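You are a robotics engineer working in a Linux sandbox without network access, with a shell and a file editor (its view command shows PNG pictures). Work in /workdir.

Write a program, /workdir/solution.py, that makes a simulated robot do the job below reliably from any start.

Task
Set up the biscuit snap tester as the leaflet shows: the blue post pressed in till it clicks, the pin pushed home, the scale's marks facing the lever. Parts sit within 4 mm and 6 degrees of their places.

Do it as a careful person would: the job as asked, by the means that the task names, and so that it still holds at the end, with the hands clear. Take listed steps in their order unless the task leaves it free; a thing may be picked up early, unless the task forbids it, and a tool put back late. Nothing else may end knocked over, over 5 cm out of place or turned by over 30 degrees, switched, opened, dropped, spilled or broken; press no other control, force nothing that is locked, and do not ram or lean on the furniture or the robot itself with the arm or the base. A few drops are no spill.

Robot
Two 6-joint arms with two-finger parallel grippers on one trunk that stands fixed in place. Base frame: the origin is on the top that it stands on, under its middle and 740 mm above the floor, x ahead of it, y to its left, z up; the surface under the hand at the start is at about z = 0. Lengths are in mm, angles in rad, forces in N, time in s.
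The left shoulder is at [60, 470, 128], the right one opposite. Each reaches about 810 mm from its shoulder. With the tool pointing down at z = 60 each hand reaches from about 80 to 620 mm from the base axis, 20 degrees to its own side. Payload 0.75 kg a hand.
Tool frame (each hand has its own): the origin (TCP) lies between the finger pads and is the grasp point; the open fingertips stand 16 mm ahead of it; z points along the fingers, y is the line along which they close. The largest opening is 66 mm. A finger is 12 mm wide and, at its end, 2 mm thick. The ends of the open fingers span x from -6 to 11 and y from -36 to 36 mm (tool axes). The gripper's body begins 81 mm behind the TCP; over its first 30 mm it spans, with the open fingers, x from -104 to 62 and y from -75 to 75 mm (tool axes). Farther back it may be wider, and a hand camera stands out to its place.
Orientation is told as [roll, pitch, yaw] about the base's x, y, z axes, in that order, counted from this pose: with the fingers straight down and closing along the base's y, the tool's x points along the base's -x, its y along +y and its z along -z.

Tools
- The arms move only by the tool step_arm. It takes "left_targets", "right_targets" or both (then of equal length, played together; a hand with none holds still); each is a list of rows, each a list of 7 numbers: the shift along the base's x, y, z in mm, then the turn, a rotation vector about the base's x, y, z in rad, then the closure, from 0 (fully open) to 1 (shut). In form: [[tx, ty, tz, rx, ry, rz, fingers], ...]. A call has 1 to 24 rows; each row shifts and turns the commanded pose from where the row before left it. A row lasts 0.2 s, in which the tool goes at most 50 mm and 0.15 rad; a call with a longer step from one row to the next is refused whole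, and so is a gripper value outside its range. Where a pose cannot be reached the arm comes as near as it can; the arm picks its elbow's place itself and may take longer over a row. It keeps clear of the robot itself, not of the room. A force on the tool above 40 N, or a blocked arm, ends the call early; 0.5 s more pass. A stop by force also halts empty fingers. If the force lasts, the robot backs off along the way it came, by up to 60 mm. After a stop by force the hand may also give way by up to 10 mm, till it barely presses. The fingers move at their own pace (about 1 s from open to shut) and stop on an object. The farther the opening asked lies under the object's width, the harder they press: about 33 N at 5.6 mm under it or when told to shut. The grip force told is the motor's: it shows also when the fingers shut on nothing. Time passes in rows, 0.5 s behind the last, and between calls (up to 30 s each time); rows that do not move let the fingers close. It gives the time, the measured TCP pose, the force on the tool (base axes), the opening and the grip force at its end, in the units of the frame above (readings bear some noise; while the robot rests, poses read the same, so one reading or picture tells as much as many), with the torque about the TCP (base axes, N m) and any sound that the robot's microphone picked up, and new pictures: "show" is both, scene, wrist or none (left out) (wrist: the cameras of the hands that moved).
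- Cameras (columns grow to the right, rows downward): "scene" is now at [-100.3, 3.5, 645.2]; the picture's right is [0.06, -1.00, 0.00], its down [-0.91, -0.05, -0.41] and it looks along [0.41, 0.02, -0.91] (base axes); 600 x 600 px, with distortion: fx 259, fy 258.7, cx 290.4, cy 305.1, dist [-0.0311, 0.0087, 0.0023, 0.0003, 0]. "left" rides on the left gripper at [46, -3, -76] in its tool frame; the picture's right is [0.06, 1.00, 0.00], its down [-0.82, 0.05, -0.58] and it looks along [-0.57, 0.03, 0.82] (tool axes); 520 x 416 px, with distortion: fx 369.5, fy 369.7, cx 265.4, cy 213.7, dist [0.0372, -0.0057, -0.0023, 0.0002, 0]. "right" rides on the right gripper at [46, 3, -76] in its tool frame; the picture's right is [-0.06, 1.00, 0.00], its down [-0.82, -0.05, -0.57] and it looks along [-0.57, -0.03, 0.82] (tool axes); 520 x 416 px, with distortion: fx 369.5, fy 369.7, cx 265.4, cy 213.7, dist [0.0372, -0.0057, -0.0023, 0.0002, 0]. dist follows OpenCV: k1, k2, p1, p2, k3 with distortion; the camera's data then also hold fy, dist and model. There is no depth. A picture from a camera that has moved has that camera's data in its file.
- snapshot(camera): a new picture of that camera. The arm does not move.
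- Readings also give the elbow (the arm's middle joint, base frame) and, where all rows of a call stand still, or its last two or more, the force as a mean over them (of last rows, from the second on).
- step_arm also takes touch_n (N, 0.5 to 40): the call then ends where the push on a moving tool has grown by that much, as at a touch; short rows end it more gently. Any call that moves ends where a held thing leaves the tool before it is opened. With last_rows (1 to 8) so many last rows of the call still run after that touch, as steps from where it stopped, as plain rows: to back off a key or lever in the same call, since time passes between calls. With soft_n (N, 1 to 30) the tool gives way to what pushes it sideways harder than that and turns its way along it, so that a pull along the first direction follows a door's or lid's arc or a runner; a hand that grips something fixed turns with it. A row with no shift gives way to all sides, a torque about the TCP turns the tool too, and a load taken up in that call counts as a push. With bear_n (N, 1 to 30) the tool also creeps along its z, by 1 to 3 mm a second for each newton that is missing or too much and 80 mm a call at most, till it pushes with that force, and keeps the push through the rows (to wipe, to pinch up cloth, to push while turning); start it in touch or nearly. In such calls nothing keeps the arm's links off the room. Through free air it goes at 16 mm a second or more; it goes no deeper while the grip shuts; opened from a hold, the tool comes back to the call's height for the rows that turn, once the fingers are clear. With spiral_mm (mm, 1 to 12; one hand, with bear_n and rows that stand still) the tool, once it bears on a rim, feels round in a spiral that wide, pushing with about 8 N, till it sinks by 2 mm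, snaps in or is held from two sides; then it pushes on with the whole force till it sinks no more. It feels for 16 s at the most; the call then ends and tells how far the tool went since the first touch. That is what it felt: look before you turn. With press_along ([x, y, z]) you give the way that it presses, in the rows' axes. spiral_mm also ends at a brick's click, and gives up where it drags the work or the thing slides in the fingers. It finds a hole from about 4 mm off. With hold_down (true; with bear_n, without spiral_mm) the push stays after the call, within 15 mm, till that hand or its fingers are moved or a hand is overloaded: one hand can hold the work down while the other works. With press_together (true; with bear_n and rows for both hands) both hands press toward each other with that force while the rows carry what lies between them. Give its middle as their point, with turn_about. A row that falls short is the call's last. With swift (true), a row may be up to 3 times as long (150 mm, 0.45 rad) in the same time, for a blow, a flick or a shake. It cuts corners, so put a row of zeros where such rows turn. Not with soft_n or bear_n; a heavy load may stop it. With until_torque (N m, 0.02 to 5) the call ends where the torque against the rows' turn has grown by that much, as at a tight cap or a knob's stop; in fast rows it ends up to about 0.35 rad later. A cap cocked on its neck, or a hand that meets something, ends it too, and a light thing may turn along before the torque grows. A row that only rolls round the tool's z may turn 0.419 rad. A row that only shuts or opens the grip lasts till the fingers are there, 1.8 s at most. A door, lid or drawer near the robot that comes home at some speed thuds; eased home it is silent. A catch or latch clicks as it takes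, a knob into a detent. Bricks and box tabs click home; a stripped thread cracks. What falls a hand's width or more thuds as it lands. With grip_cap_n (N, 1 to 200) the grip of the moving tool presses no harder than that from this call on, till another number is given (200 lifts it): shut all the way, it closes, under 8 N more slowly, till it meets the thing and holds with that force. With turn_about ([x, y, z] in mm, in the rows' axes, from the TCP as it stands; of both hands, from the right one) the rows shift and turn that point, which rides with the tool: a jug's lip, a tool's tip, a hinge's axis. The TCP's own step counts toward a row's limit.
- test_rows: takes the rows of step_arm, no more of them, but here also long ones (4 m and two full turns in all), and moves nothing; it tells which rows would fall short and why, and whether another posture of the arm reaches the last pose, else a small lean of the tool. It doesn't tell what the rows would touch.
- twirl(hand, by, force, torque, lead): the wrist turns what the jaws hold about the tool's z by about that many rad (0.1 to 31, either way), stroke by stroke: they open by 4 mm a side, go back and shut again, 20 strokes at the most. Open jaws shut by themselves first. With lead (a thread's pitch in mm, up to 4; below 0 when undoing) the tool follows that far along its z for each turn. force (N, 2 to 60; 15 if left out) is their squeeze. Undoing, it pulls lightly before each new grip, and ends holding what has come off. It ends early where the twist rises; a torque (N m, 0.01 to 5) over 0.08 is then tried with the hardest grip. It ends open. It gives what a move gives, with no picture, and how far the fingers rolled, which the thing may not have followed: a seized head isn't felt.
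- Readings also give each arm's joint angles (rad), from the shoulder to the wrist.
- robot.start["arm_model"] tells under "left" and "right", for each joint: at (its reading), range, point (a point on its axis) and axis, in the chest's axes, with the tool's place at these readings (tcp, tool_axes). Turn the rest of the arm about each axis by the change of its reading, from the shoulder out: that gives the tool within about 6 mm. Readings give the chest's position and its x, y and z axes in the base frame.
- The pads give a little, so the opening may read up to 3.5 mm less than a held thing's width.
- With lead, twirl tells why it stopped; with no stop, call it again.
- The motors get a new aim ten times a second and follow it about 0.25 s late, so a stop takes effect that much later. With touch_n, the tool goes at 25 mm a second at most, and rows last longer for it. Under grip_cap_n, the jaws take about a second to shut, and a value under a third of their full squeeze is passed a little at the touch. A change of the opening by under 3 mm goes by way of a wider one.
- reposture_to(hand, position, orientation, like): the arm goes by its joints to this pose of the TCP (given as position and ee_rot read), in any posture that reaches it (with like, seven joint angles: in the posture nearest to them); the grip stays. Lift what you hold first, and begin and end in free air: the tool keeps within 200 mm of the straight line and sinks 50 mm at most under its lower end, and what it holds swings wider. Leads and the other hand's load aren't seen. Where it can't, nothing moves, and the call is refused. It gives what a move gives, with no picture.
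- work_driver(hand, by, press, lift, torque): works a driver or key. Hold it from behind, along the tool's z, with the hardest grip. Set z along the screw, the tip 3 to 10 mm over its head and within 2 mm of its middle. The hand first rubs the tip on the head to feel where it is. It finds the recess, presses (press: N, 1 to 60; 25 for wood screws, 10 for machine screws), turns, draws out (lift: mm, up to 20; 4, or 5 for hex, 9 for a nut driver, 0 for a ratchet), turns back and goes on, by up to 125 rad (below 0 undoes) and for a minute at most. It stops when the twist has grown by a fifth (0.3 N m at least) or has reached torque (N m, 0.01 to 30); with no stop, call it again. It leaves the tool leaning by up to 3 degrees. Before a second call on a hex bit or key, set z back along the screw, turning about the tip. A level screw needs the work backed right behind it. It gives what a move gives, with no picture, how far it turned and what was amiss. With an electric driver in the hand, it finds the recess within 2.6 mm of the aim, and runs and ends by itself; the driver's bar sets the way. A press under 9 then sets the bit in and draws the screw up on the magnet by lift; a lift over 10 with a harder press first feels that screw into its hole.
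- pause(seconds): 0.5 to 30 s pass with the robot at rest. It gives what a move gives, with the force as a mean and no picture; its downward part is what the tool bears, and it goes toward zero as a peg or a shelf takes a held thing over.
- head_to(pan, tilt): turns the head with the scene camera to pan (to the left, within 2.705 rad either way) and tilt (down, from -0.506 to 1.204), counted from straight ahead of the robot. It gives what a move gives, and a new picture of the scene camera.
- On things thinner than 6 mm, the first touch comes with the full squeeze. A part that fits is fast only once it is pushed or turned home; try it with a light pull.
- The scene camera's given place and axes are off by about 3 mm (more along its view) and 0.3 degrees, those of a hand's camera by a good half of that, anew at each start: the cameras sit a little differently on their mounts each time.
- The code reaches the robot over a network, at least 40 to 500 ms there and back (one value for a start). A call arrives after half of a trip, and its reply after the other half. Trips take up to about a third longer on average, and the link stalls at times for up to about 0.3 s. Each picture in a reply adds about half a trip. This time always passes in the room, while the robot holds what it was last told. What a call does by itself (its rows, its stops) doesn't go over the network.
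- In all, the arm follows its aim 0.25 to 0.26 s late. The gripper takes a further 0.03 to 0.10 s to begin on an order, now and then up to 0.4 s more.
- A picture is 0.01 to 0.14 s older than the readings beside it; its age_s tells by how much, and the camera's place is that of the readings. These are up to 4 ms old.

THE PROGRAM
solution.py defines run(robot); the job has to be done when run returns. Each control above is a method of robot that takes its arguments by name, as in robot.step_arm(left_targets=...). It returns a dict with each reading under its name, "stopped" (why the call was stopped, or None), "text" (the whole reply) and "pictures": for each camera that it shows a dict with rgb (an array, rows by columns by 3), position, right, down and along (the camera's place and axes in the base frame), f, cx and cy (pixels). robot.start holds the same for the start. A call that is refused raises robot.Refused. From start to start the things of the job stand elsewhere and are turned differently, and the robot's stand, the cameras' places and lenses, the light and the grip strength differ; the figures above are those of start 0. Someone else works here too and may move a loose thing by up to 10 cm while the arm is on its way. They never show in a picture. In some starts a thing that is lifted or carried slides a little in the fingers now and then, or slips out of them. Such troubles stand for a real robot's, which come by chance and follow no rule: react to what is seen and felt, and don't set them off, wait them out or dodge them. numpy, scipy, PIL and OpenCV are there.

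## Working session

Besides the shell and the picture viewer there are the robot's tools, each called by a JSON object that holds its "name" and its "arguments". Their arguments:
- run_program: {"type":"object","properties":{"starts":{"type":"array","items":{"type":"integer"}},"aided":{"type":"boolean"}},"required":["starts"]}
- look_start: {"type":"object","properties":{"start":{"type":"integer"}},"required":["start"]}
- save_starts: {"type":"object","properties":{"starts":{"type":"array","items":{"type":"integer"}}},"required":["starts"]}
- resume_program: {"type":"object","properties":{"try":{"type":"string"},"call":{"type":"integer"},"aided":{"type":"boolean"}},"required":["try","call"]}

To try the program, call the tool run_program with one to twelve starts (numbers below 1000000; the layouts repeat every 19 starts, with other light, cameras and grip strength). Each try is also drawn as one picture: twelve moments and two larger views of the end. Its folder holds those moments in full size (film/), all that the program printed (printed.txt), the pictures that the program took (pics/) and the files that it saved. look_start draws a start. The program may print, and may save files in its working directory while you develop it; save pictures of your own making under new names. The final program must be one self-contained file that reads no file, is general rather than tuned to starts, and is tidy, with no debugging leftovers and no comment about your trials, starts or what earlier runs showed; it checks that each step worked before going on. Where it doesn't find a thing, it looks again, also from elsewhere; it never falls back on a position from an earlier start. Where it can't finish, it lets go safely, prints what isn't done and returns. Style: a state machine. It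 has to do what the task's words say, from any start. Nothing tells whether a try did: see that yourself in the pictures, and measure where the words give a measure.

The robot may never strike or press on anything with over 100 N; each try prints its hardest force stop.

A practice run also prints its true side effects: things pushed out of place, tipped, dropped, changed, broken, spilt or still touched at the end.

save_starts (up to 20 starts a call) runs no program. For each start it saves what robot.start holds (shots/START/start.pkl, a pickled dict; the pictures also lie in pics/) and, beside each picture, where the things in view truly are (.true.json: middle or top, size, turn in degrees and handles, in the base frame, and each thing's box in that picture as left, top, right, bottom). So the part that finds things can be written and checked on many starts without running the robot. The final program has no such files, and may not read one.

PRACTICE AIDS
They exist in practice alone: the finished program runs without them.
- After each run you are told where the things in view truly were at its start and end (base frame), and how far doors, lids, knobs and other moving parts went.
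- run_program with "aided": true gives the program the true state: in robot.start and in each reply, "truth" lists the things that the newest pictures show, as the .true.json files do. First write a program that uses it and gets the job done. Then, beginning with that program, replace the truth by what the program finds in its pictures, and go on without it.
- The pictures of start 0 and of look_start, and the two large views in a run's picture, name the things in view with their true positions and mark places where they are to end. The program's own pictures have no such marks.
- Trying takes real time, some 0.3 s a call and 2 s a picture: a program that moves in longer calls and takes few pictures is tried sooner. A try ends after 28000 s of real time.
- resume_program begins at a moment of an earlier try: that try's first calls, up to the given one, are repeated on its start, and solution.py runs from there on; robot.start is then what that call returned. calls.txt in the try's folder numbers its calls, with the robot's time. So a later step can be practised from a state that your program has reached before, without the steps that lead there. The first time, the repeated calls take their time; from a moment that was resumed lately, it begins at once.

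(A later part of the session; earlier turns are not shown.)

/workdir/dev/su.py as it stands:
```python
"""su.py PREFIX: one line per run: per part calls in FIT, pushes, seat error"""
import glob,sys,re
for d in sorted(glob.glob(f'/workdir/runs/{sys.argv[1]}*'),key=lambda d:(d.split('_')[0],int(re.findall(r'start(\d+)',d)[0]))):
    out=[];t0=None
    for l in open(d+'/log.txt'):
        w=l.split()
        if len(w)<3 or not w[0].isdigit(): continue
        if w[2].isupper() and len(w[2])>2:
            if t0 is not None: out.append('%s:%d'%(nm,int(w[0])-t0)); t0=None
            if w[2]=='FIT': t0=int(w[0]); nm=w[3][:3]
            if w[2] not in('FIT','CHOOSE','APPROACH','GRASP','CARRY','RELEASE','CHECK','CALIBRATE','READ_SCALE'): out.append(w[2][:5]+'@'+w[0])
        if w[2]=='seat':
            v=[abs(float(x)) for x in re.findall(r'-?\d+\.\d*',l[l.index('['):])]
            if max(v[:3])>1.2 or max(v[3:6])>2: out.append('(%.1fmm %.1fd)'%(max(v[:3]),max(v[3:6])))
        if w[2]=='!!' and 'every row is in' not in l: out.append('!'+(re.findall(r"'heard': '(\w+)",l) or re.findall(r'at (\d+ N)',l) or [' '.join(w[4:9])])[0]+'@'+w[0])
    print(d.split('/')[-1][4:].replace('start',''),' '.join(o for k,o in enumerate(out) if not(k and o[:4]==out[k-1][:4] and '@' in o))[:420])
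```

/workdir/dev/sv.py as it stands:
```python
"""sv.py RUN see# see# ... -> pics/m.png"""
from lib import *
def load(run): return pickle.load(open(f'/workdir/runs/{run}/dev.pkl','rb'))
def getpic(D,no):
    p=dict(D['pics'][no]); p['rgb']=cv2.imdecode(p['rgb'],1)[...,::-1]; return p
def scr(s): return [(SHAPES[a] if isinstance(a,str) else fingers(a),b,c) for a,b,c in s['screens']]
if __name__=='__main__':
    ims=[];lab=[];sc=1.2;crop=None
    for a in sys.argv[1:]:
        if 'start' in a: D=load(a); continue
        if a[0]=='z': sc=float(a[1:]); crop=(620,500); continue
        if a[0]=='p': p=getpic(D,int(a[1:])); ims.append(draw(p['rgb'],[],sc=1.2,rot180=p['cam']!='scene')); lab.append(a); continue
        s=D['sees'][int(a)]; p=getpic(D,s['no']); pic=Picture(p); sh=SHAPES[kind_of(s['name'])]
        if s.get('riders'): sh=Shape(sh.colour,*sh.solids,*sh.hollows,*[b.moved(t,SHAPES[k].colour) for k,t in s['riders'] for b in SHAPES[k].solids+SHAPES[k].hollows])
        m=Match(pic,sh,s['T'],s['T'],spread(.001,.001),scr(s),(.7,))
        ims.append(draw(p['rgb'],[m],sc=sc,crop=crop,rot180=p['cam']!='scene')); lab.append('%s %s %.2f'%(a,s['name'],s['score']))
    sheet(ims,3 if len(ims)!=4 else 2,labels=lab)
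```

View /workdir/pics/m.png

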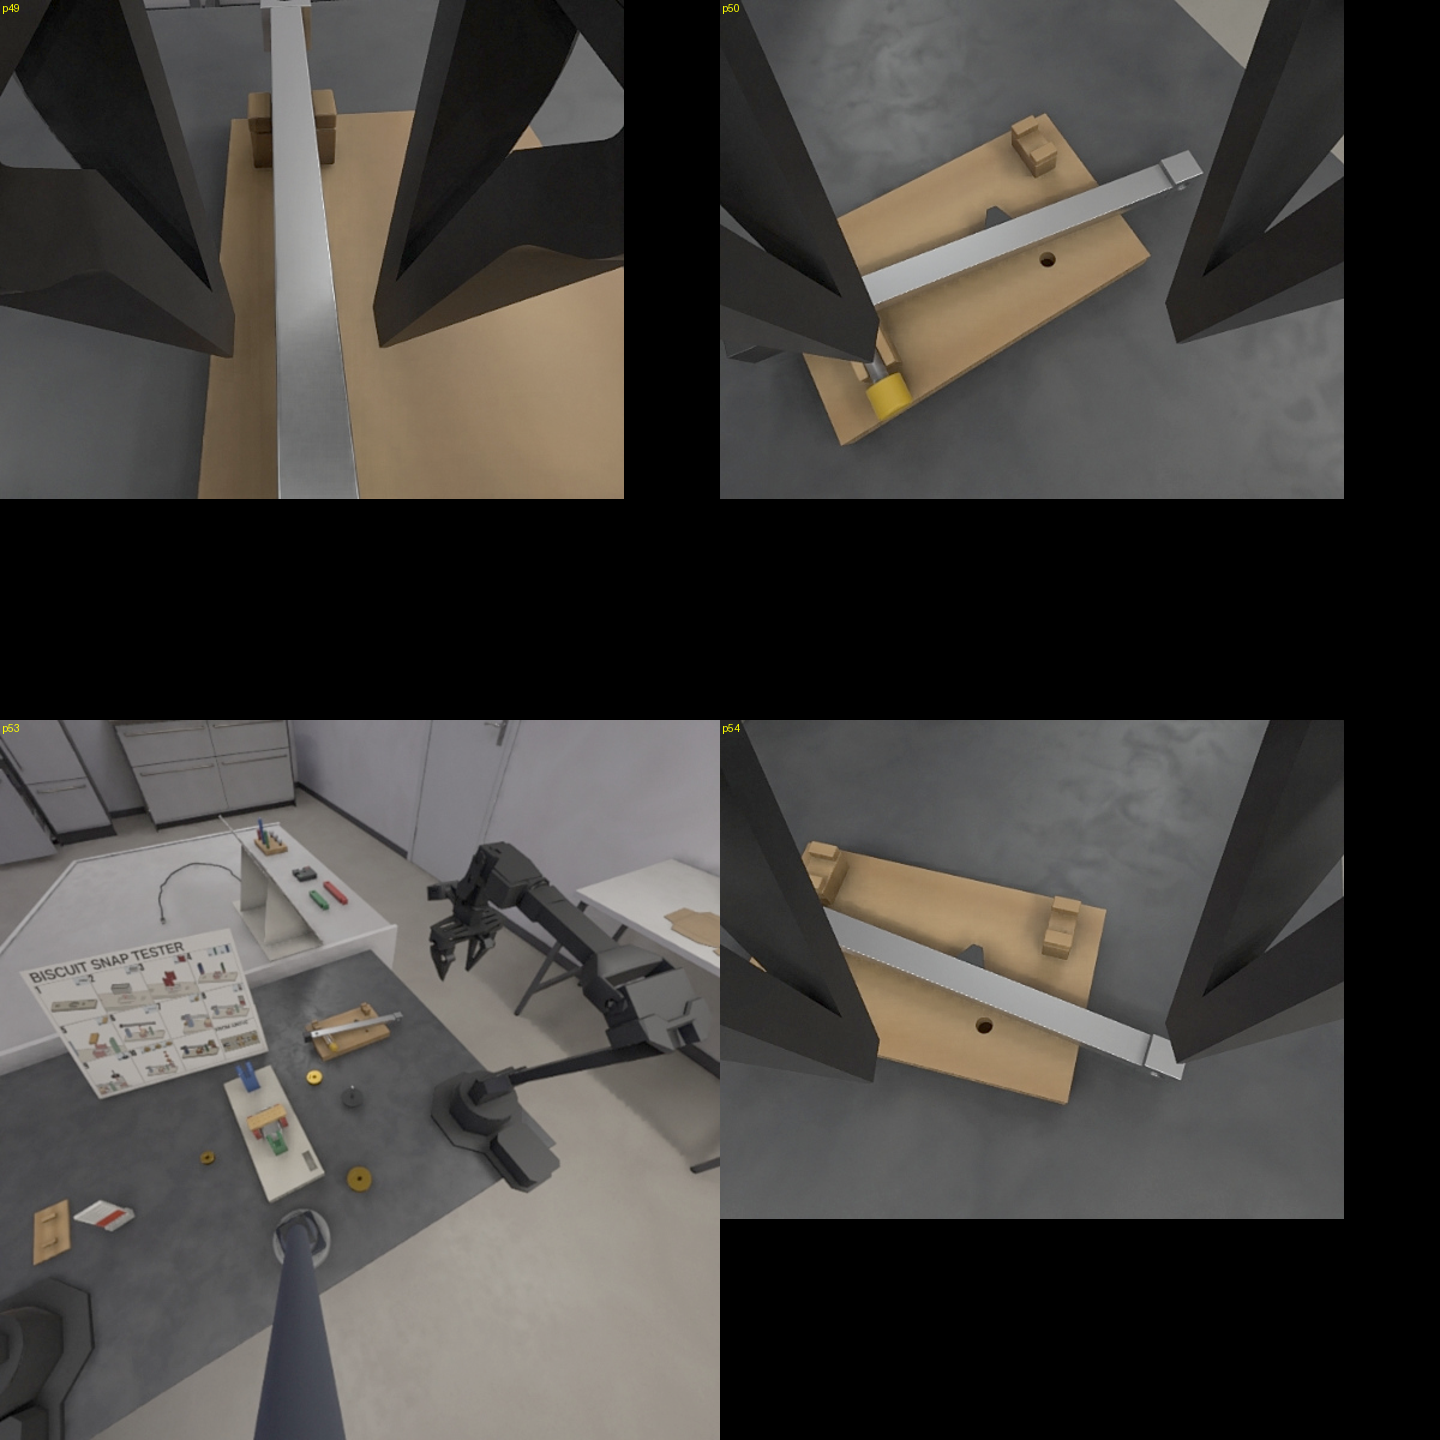

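```bash
cd /workdir
sed -n 95,231p src/30_vision.py; cat dev/x_drop.py; python3 dev/su.py 016 | cut -c1-420
```

```text
            keep = keep[~screen.hides(back[:3, 3], carry(back, points[keep]), grow)]
        self.share = len(keep) / max(len(points), 1)
        length = np.minimum(length[keep], 5)
        self.length = length.sum()
        step = max(self.length / most, 1.0)
        keep = keep[np.flatnonzero(np.diff(np.r_[0, np.cumsum(length) // step]))]
        self.weight = self.length / max(len(keep), 1)
        self.local, self.tangent, out, self.colours, self.contour = (column[keep] for column in rows)
        self.pixels, self.normal = pixels[keep], unit(along[keep, ::-1] * [1, -1])
        outward = picture.project(points[keep] + 0.1 * out @ T[:3, :3].T) - self.pixels
        self.normal *= np.where((outward * self.normal).sum(1) < 0, -1, 1)[:, None]

    def slopes(self, T):
        """How far each edge point lies along its normal at the pose T, and how that changes with T."""
        points = carry(T, self.local)
        moved = ((self.picture.project(points) - self.pixels) * self.normal).sum(1)
        n = self.normal * self.picture.focal / points[:, 2:]
        n = np.c_[n, -(n * points[:, :2]).sum(1) / points[:, 2]]
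        return moved, np.c_[n, np.cross(points - T[:3, 3], n)]

    def tint(self, pixels, pale):
        """How well the picture has each edge's own colour at these pixels (one row for each edge point)."""
        fit = np.ones(pixels.shape[:2], np.float32)
        for name in set(self.colours):
            rows = self.colours == name
            fit[rows] = sample(self.picture.colour(name, pale), pixels[rows])
        return fit

    def crossings(self, reach):
        """Edges of the picture along each normal: their distances, their credit, and how much of the colour lies beyond."""
        steps = np.arange(-reach - 3, reach + 3.1, 0.5)
        line = self.pixels[:, None] + steps[:, None] * self.normal[:, None]
        side = (self.normal[:, ::-1] * [1, -1])[:, None] * min(self.weight / 2.5, 1.5)
        rgb = sum(sample(self.picture.rgb, line + k * side) for k in (-1, 0, 1)) / 3
        slope = rgb[:, 6:-4] - rgb[:, 4:-6]
        sharp = contrast(slope, np.zeros(3))
        before, here, after = sharp[:, :-2], sharp[:, 1:-1], sharp[:, 2:]
        peak = (here > before) & (here >= after)
        where = steps[6:-6] + 0.25 * peak * (after - before) / np.maximum(2 * here - before - after, 1e-9)
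        strength = contrast(slope, rgb[:, 5:-5])[:, 1:-1]
        inner, outer = self.tint(line[:, 2:-10], True), self.tint(line[:, 11:-1], False)
        vivid = (np.isin(self.colours, ("red", "green", "blue", "brass")) & self.contour)[:, None]
        credit = strength ** 2 / (strength ** 2 + 0.022 ** 2) * (0.15 + 0.85 * inner)
        return where, credit * peak, vivid * outer

    def best_shift(self, axes, reach):
        """The shift in the plane of two axes (camera frame, mm) that lays the outline best on the edges, and its score."""
        picture, rows = self.picture, slice(None, None, max(len(self.pixels) // 100, 1))
        points, normal, colours = carry(self.T, self.local[rows]), self.normal[rows], self.colours[rows]
        pitch = 2 * points[:, 2].mean() / picture.focal[0]
        count = int(np.clip(reach / pitch, 3, 30))
        shifts = np.array(list(product(range(-count, count + 1), repeat=2))) @ axes * pitch
        at = picture.project((points[:, None] + shifts).astype(np.float32))
        layer = np.round(np.arctan2(normal[:, 1], normal[:, 0]) * picture.BINS / np.pi).astype(int) % picture.BINS
        u, v = np.clip(at + 0.5, 0, picture.size - 1).astype(int).transpose(2, 0, 1)
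        tint = np.ones(u.shape, np.float32)
        for name in set(colours):
            same = colours == name
            tint[same] = sample(picture.colour(name, True), at[same] - 1.5 * normal[same, None])
        score = np.where(picture.within(at, 0), picture.edges()[layer[:, None], v, u] * (0.2 + 0.8 * tint), 0.3)
        score = np.average(score, 0, np.where(self.contour[rows], 1, 0.5)) - 0.04 * (norm(shifts) / count / pitch) ** 2
        return shifts[score.argmax()], score.max()


class Match:
    """A shape laid onto a picture's edges, starting at T and held to a prior pose by its covariance."""

    SWELL = 0.3  # pixels by which blur may widen or narrow a whole contour

    def __init__(self, picture, shape, T, prior, cov, screens, widths=(3.0, 1.6, 0.9, 0.7)):
        self.T, self.score, self.length, self.share, self.surprise = T, 0.0, 0.0, 0.0, 0.0
        stiffness = np.linalg.inv(cov)
        for width in widths:
            outline = Outline(picture, shape, T, screens)
            if len(outline.pixels) < 12:
                return
            where, plain, beyond = outline.crossings(np.ceil(2.5 * width))
            credit = plain * (1 - 0.5 * beyond)
            trust = np.where(outline.contour, 1, 0.4) * outline.weight / 4
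            for _ in range(4):
                moved, J = outline.slopes(T)
                gap = where - moved[:, None]
                near = credit * np.exp(-0.5 * (gap / width) ** 2)
                vote = (near * credit) ** 2
                miss = (vote * gap).sum(1) / (vote.sum(1) + 1e-12)
                weight = trust * near.max(1) / (near.max(1) + 0.15) / max(width, 0.8) ** 2
                swell = weight * outline.contour
                shared = J.T @ swell / (swell.sum() + 1 / self.SWELL ** 2)
                self.information = J.T @ (J * weight[:, None]) - np.outer(shared, J.T @ swell)
                self.pull = J.T @ (weight * miss) - shared * (swell @ miss)
                step = np.linalg.solve(self.information + stiffness, self.pull - stiffness @ offset(T, prior))
                self.T, T = T, nudge(T, step)
        self.outline = outline
        self.hits = (plain * (1 - 0.25 * beyond) * np.exp(-0.5 * (gap / 1.1) ** 2)).max(1)
        self.score, self.length, self.share = np.average(self.hits, weights=trust), outline.length, outline.share
        self.surprise = offset(self.T, prior) @ stiffness @ offset(self.T, prior)

    @property
    def merit(self):
        return self.score - 0.003 * self.surprise

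    @property
    def support(self):
        return self.score * self.length


def match(picture, shape, prior, cov, screens=()):
    """The best match of a shape near a prior pose (camera frame), searched as widely as cov asks."""
    best = Match(picture, shape, prior, prior, cov, screens)
    outline = Outline(picture, shape, prior, screens)
    if len(outline.pixels) < 12:
        return best
    draws = np.random.default_rng(0).standard_normal((24, 6)) @ np.linalg.cholesky(cov).T
    moves = np.array([picture.project(carry(nudge(prior, d), outline.local)) - outline.pixels for d in draws])
    sway = np.sqrt((moves.mean(1) ** 2).sum(1).mean())
    warp = np.sqrt(((moves - moves.mean(1, keepdims=True)) ** 2).sum(2).mean())
    if sway + warp < 2.5:
        return best
    seeds = []
    for draw in [np.zeros(6)] + list(draws[:int(np.clip(4 * (warp - 1), 0, 24))]):
        T = nudge(prior, draw)
        middle, wanted = carry(T, outline.local.mean(0)), carry(prior, outline.local.mean(0))
        T[:3, 3] += wanted * middle[2] / wanted[2] - middle
        trial = Outline(picture, shape, T, screens, 200)
        if len(trial.pixels) >= 12:
            shift, score = trial.best_shift(np.array([X, Y]), 2.5 * sway * middle[2] / picture.focal[0])
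            seeds.append((score, pose(shift) @ T))
    seeds.sort(key=lambda seed: -seed[0])
    return max([best] + [Match(picture, shape, T, prior, cov, screens, (4.0, 2.5, 1.5, 0.9, 0.7)) for _, T in seeds[:4]],
               key=lambda m: m.merit)


def camera_pose(data):
    left, _, right = np.linalg.svd(np.array([data["right"], data["down"], data["along"]]).T)
    return pose(data["position"], left @ right)


# forced drops, to practise recovery
class DR: todo=None; now=False; rng=None
@wrap(Job,'carry')
def _(f,s):
    if DR.todo is None:
        DR.rng=np.random.default_rng(int(abs(np.asarray(s.robot.start['pictures']['scene']['rgb']).sum()))%100000)
        DR.todo=set(DR.rng.choice([x.part for x in STEPS],4,replace=False)); L('  drops planned',DR.todo)
    DR.now=s.part in DR.todo; DR.todo.discard(s.part)
    try: return f(s)
    finally: DR.now=False
@wrap(Arm,'send')
def _(f,s,orders,pace=1.0,rest=2,**o):
    if not DR.now: return f(s,orders,pace,rest,**o)
    DR.now=False; rows=s.rows(orders,pace); k=min(int(DR.rng.random()*0.7*len(rows))+1,20); key=s.side+'_targets'
    s.take(s.robot.step_arm(**{key:rows[:k]+[[0.]*6+[max(1-(s.width+12)/66,0)]]*3}))
    L('  DROP',s.load,'row',k,'of',len(rows),'at',s.world.pose(s.load)[:3,3],'low %.0f'%lowest(s.pose,s.balls()))
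    s.take(s.robot.step_arm(**{key:[[0,0,20.,0,0,0,max(1-(s.width+12)/66,0)]]+[[0.]*6+[1.]]*2})); s.aim_at(s.q)
    raise Stopped
19 SURVE@0 cup:9 sup:10 DROP@83 RECOV@85 SEEK@88 sup:10 gui:8 DROP@159 RECOV@161 SEEK@164 SET_D@179 !snap@212 piv:10 bis:6 lev:18 (1.4mm 0.2d) SET_D@303 pin:19 sca:14 SEEK@390 SURVE@392 car:31 !thud@465 DROP@465 RECOV@467 SEEK@470 lar:17 !thud@521 DROP@521 RECOV@523 SEEK@526 med:10 !pop@581 sma:13 SEEK@590 SURVE@592 SEEK@597 PRESS@599 SEEK@603 SURVE@605 SEEK@610 FINIS@656
20 SURVE@0 DROP@27 RECOV@29 SEEK@32 cup:12 sup:10 sup:9 gui:10 !snap@178 piv:9 bis:4 DROP@226 RECOV@228 SEEK@231 SURVE@233 lev:16 SEEK@272 DROP@284 RECOV@286 SEEK@289 SET_D@307 pin:26 sca:11 car:11 DROP@433 RECOV@435 SEEK@438 lar:21 med:11 sma:16 FINIS@552
21 SURVE@0 !thud@22 DROP@22 RECOV@24 SEEK@27 FINIS@35
26 SURVE@0 cup:10 sup:9 sup:10 SET_D@107 gui:10 SET_D@153 !snap@214 piv:11 bis:5 !thud@257 DROP@257 RECOV@259 SEEK@262 SURVE@268 SEEK@287 SURVE@289 SEEK@295 SURVE@297 SEEK@303 SURVE@305 SEEK@318 SURVE@320 FINIS@330
28 SURVE@0 cup:10 sup:11 DROP@82 RECOV@84 SEEK@87 sup:12 gui:11 !snap@172 piv:11 bis:8 !thud@223 DROP@223 RECOV@225 SEEK@228 lev:13 SET_D@274 pin:33 SET_D@338 pin:31 SET_D@407 sca:9 DROP@456 RECOV@458 SEEK@461 car:12 DROP@513 RECOV@515 SEEK@518 lar:13 med:15 sma:8 FINIS@613
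29 SURVE@0 SEEK@7 cup:10 sup:11 !thud@98 DROP@98 RECOV@100 SEEK@103 SET_D@118 sup:9 gui:11 DROP@232 RECOV@234 SEEK@237 SURVE@239 SEEK@244 SURVE@251 SEEK@256 SURVE@263 SEEK@268 SURVE@275 SEEK@280 SURVE@287 SEEK@293 FINIS@295
32 SURVE@0 SEEK@7 DROP@61 RECOV@63 SEEK@66 cup:11 sup:28 sup:9 gui:15 !snap@228 piv:10 !thud@244 DROP@244 RECOV@246 SEEK@249 bis:4 lev:11 pin:35 SET_D@356 pin:15 sca:13 DROP@448 RECOV@450 SEEK@453 !None {'right hand would fall@458 SEEK@482 !None {'right hand would fall@485 SEEK@509 FINIS@511
33 SURVE@0 cup:9 sup:13 DROP@85 RECOV@87 SEEK@90 SET_D@105 sup:8 gui:11 !snap@194 piv:12 bis:9 lev:19 DROP@284 RECOV@286 SEEK@289 SURVE@291 SEEK@296 SET_D@312 pin:30 sca:15 SET_D@424 !None {'left hand would fall@434 car:9 lar:32 SET_D@512 lar:17 DROP@565 RECOV@567 SEEK@570 SET_D@588 med:12 DROP@643 RECOV@645 SEEK@648 sma:9 FINIS@679
```

```bash
cd /workdir/dev && for r in 21 26 29 32; do grep -n "DROP" ../runs/016_start$r/log.txt | tail -1; n=$(grep -n "DROP" ../runs/016_start$r/log.txt | tail -1 | cut -d: -f1); tail -n +$n ../runs/016_start$r/log.txt | grep "search" | head -3; done; grep -h "left the tool" ../runs/0{09,1[0-9],2}*/log.txt | cut -c1-70; for f in $(grep -l "left the tool" ../runs/0*/log.txt); do echo $f $(grep -B1 "left the tool" $f | grep -v '!!' | cut -c1-50); done
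```

```text
39:  22    64   DROP cup row 9 of 31 at [175.1 210.  128.8] low 126
  29    75    search p8 cup True 0.89 [123.8 210.9  19. ] up 0.00 1.3s
  31    82    search p9 cup True 0.89 [123.3 211.2  19. ] up 0.00 1.1s
  33    89    search p10 cup True 0.90 [123.4 211.1  19. ] up 0.00 1.2s
409: 257   695   DROP lever row 9 of 32 at [ 355.5 -335.6  185.1] low 163
 264   708    search p58 lever True 0.65 [ 374.5 -312.1   20.3] up 1.00 26.1s
 268   746    search p60 lever False 0.41  up 1.00 28.3s
 271   782    search p61 lever True 0.76 [ 374.8 -319.2   20.3] up 1.00 2.2s
328: 232   555   DROP pivot row 17 of 30 at [309.5 203.8  61.4] low 60
 239   565    search p53 pivot False 0.47  up 0.99 2.0s
 242   572    search p54 pivot True 0.60 [286.4 191.9  16. ] up 0.00 0.8s
 246   590    search p56 pivot True 0.56 [288.5 188.8  16.1] up 0.00 1.6s
689: 448  1074   DROP carrier row 2 of 16 at [ 210.5 -455.8   55.1] low 53
 455  1083    search p95 carrier True 0.68 [ 186.  -466.4    1.9] up 0.88 5.7s
 457  1092    search p96 carrier True 0.72 [ 180.6 -464.5    0. ] up 1.00 6.5s
 484  1121    search p97 carrier True 0.75 [ 180.3 -464.8   -0. ] up 1.00 6.4s
 301   758   !! step_arm stopped in row 8 (right hand): the held thing
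 297   662   !! step_arm stopped in row 12 (right hand): the held thin
 214   565   !! step_arm stopped in row 1 (right hand): the held thing
 208   508   !! step_arm stopped in row 1 (right hand): the held thing
 417   920   !! step_arm stopped in row 5 (right hand): the held thing
 268   595   !! step_arm stopped in row 9 (left hand): the held thing 
 113   285   !! step_arm stopped in row 1 (left hand): the held thing 
 208   486   !! step_arm stopped in row 9 (right hand): the held thing
  50   129   !! step_arm stopped in row 9 (left hand): the held thing 
 490  1125   !! step_arm stopped in row 1 (right hand): the held thing
../runs/011_start2/log.txt 300 756 CARRY lever right
../runs/011_start3/log.txt 296 659 CARRY pin right
../runs/015_start9/log.txt 213 564 CARRY lever right
../runs/020_start41/log.txt 207 507 CARRY lever right
../runs/020_start43/log.txt 416 918 shut 35.8 29.0
../runs/021_start49/log.txt 267 593 CARRY pin left
../runs/021_start53/log.txt 112 284 CARRY guide left
../runs/021_start68/log.txt 207 483 CARRY lever right
../runs/021_start69/log.txt 49 127 CARRY support 1 left -- 489 1124 CARRY small right
```

```bash
cd /workdir/dev && python3 sv.py 016_start29 p53 p56 p57 016_start26 p58 p60 016_start32 p95 p96 p97 016_start21 p8 2>&1 | tail -3; cat ed.py; sed -n 1,94p ../src/30_vision.py | sed -n 1,75p
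```

```text
def sub(f,a,b,n=1):
    f='/workdir/'+f if '/' in f else __import__('glob').glob('/workdir/src/%s*'%f)[0]
    s=open(f).read(); assert a in s,(f,a); open(f,'w').write(s.replace(a,b) if n==0 else s.replace(a,b,n))
def between(f,a,b,new):
    f='/workdir/'+f if '/' in f else __import__('glob').glob('/workdir/src/%s*'%f)[0]
    s=open(f).read(); i=s.index(a); j=s.index(b,i+1) if b else len(s); open(f,'w').write(s[:i]+new+s[j:])
# ---------------------------------------------------------------- pictures

class Picture:
    """A camera picture, freed of its colour cast, with the maps that the searches use."""

    # hue, its tolerance, the usual least saturation, the least of a pale face
    HUES = {"red": (2, 13, 0.36, 0.2), "green": (135, 55, 0.28, 0.1), "blue": (218, 25, 0.34, 0.14),
            "brass": (50, 18, 0.45, 0.3), "wood": (33, 15, 0.26, 0.22)}
    BINS = 8

    def __init__(self, data):
        rgb = np.asarray(data["rgb"], np.float32)[..., :3]
        few = rgb[::4, ::4].reshape(-1, 3)
        grey = few[(few.min(1) > 0.68 * few.max(1)) & (few.min(1) > 15) & (few.max(1) < 245)]
        cast = np.median(grey / grey.mean(1, keepdims=True), 0) if len(grey) > 200 else np.ones(3)
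        self.rgb = cv2.GaussianBlur(rgb / cast.astype(np.float32), (0, 0), 0.6)
        self.size = np.array(rgb.shape[1::-1])
        self.focal = np.array([data["f"], data.get("fy", data["f"])])
        self.centre = np.array([data["cx"], data["cy"]])
        self.lens = np.array(data.get("dist", np.zeros(5)), float)
        self.maps = {}

    def halved(self):
        half = copy(self)
        half.rgb, half.focal, half.centre, half.maps = cv2.pyrDown(self.rgb), self.focal / 2, self.centre / 2, {}
        half.size = np.array(half.rgb.shape[1::-1])
        return half

    def project(self, points):
        depth = np.maximum(points[..., 2], 1.0)
        x, y = np.clip(points[..., 0] / depth, -2, 2), np.clip(points[..., 1] / depth, -2, 2)
        k1, k2, p1, p2, k3 = self.lens
        r = x * x + y * y
        return np.stack([x * k + 2 * p1 * x * y + p2 * (r + 2 * x * x),
                         y * k + 2 * p2 * x * y + p1 * (r + 2 * y * y)], -1) * self.focal + self.centre

    def within(self, pixels, border=3):
        return np.all((pixels >= border) & (pixels < self.size - border), -1)

    def colour(self, name, pale=False):
        """How well each pixel suits a colour, from 0 to 1. Glossy faces that mirror something bright look pale."""
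        if (name, pale) not in self.maps:
            hue, saturation, value = cv2.split(cv2.cvtColor(self.rgb + 3, cv2.COLOR_RGB2HSV))
            if name in self.HUES:
                middle, width, least, palest = self.HUES[name]
                slack = 3 / (saturation + 0.01) if pale else 0
                fit = (ramp(np.abs((hue - middle + 180) % 360 - 180) - slack, 1.3 * width, 0.8 * width)
                       * ramp(saturation / (palest if pale else least), 0.65, 1.15))
            else:
                table = np.percentile(value[::4, ::4], 35)
                fit = {"white": ramp(saturation, 0.38, 0.25) * ramp(value, 0.9 * min(table, 60), 1.5 * min(table, 60)),
                       "dark": ramp(saturation, 0.38, 0.25) * ramp(value, 150, 100),
                       "metal": np.ones_like(value)}[name]
            self.maps[name, pale] = fit.astype(np.float32)
        return self.maps[name, pale]

    def edges(self):
        """For each direction, how near each pixel is to an edge with that normal."""
        if "edges" not in self.maps:
            gx, gy = (cv2.Sobel(self.rgb, cv2.CV_32F, *d, scale=1 / 8) for d in ((1, 0), (0, 1)))
            layers = np.stack([contrast(gx * np.cos(a) + gy * np.sin(a), self.rgb)
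                               for a in np.arange(self.BINS, dtype=np.float32) * np.pi / self.BINS])
            best = layers.max(0) + 1e-6
            layers = (best / (best + 0.04) * ramp(layers / best, 0.75, 0.93)).astype(np.float32)
            self.maps["edges"] = np.stack([cv2.GaussianBlur(cv2.dilate(v, np.ones((3, 3))), (0, 0), 1.2) for v in layers])
        return self.maps["edges"]


def contrast(slope, rgb):
    """Edge strength from a colour slope: relative to the brightness, with changes of hue counting more."""
    light = slope.mean(-1)
    tint = ((slope - light[..., None]) ** 2).sum(-1)
    return np.sqrt(light ** 2 + 2 * tint) / (rgb.mean(-1) + 25)
```

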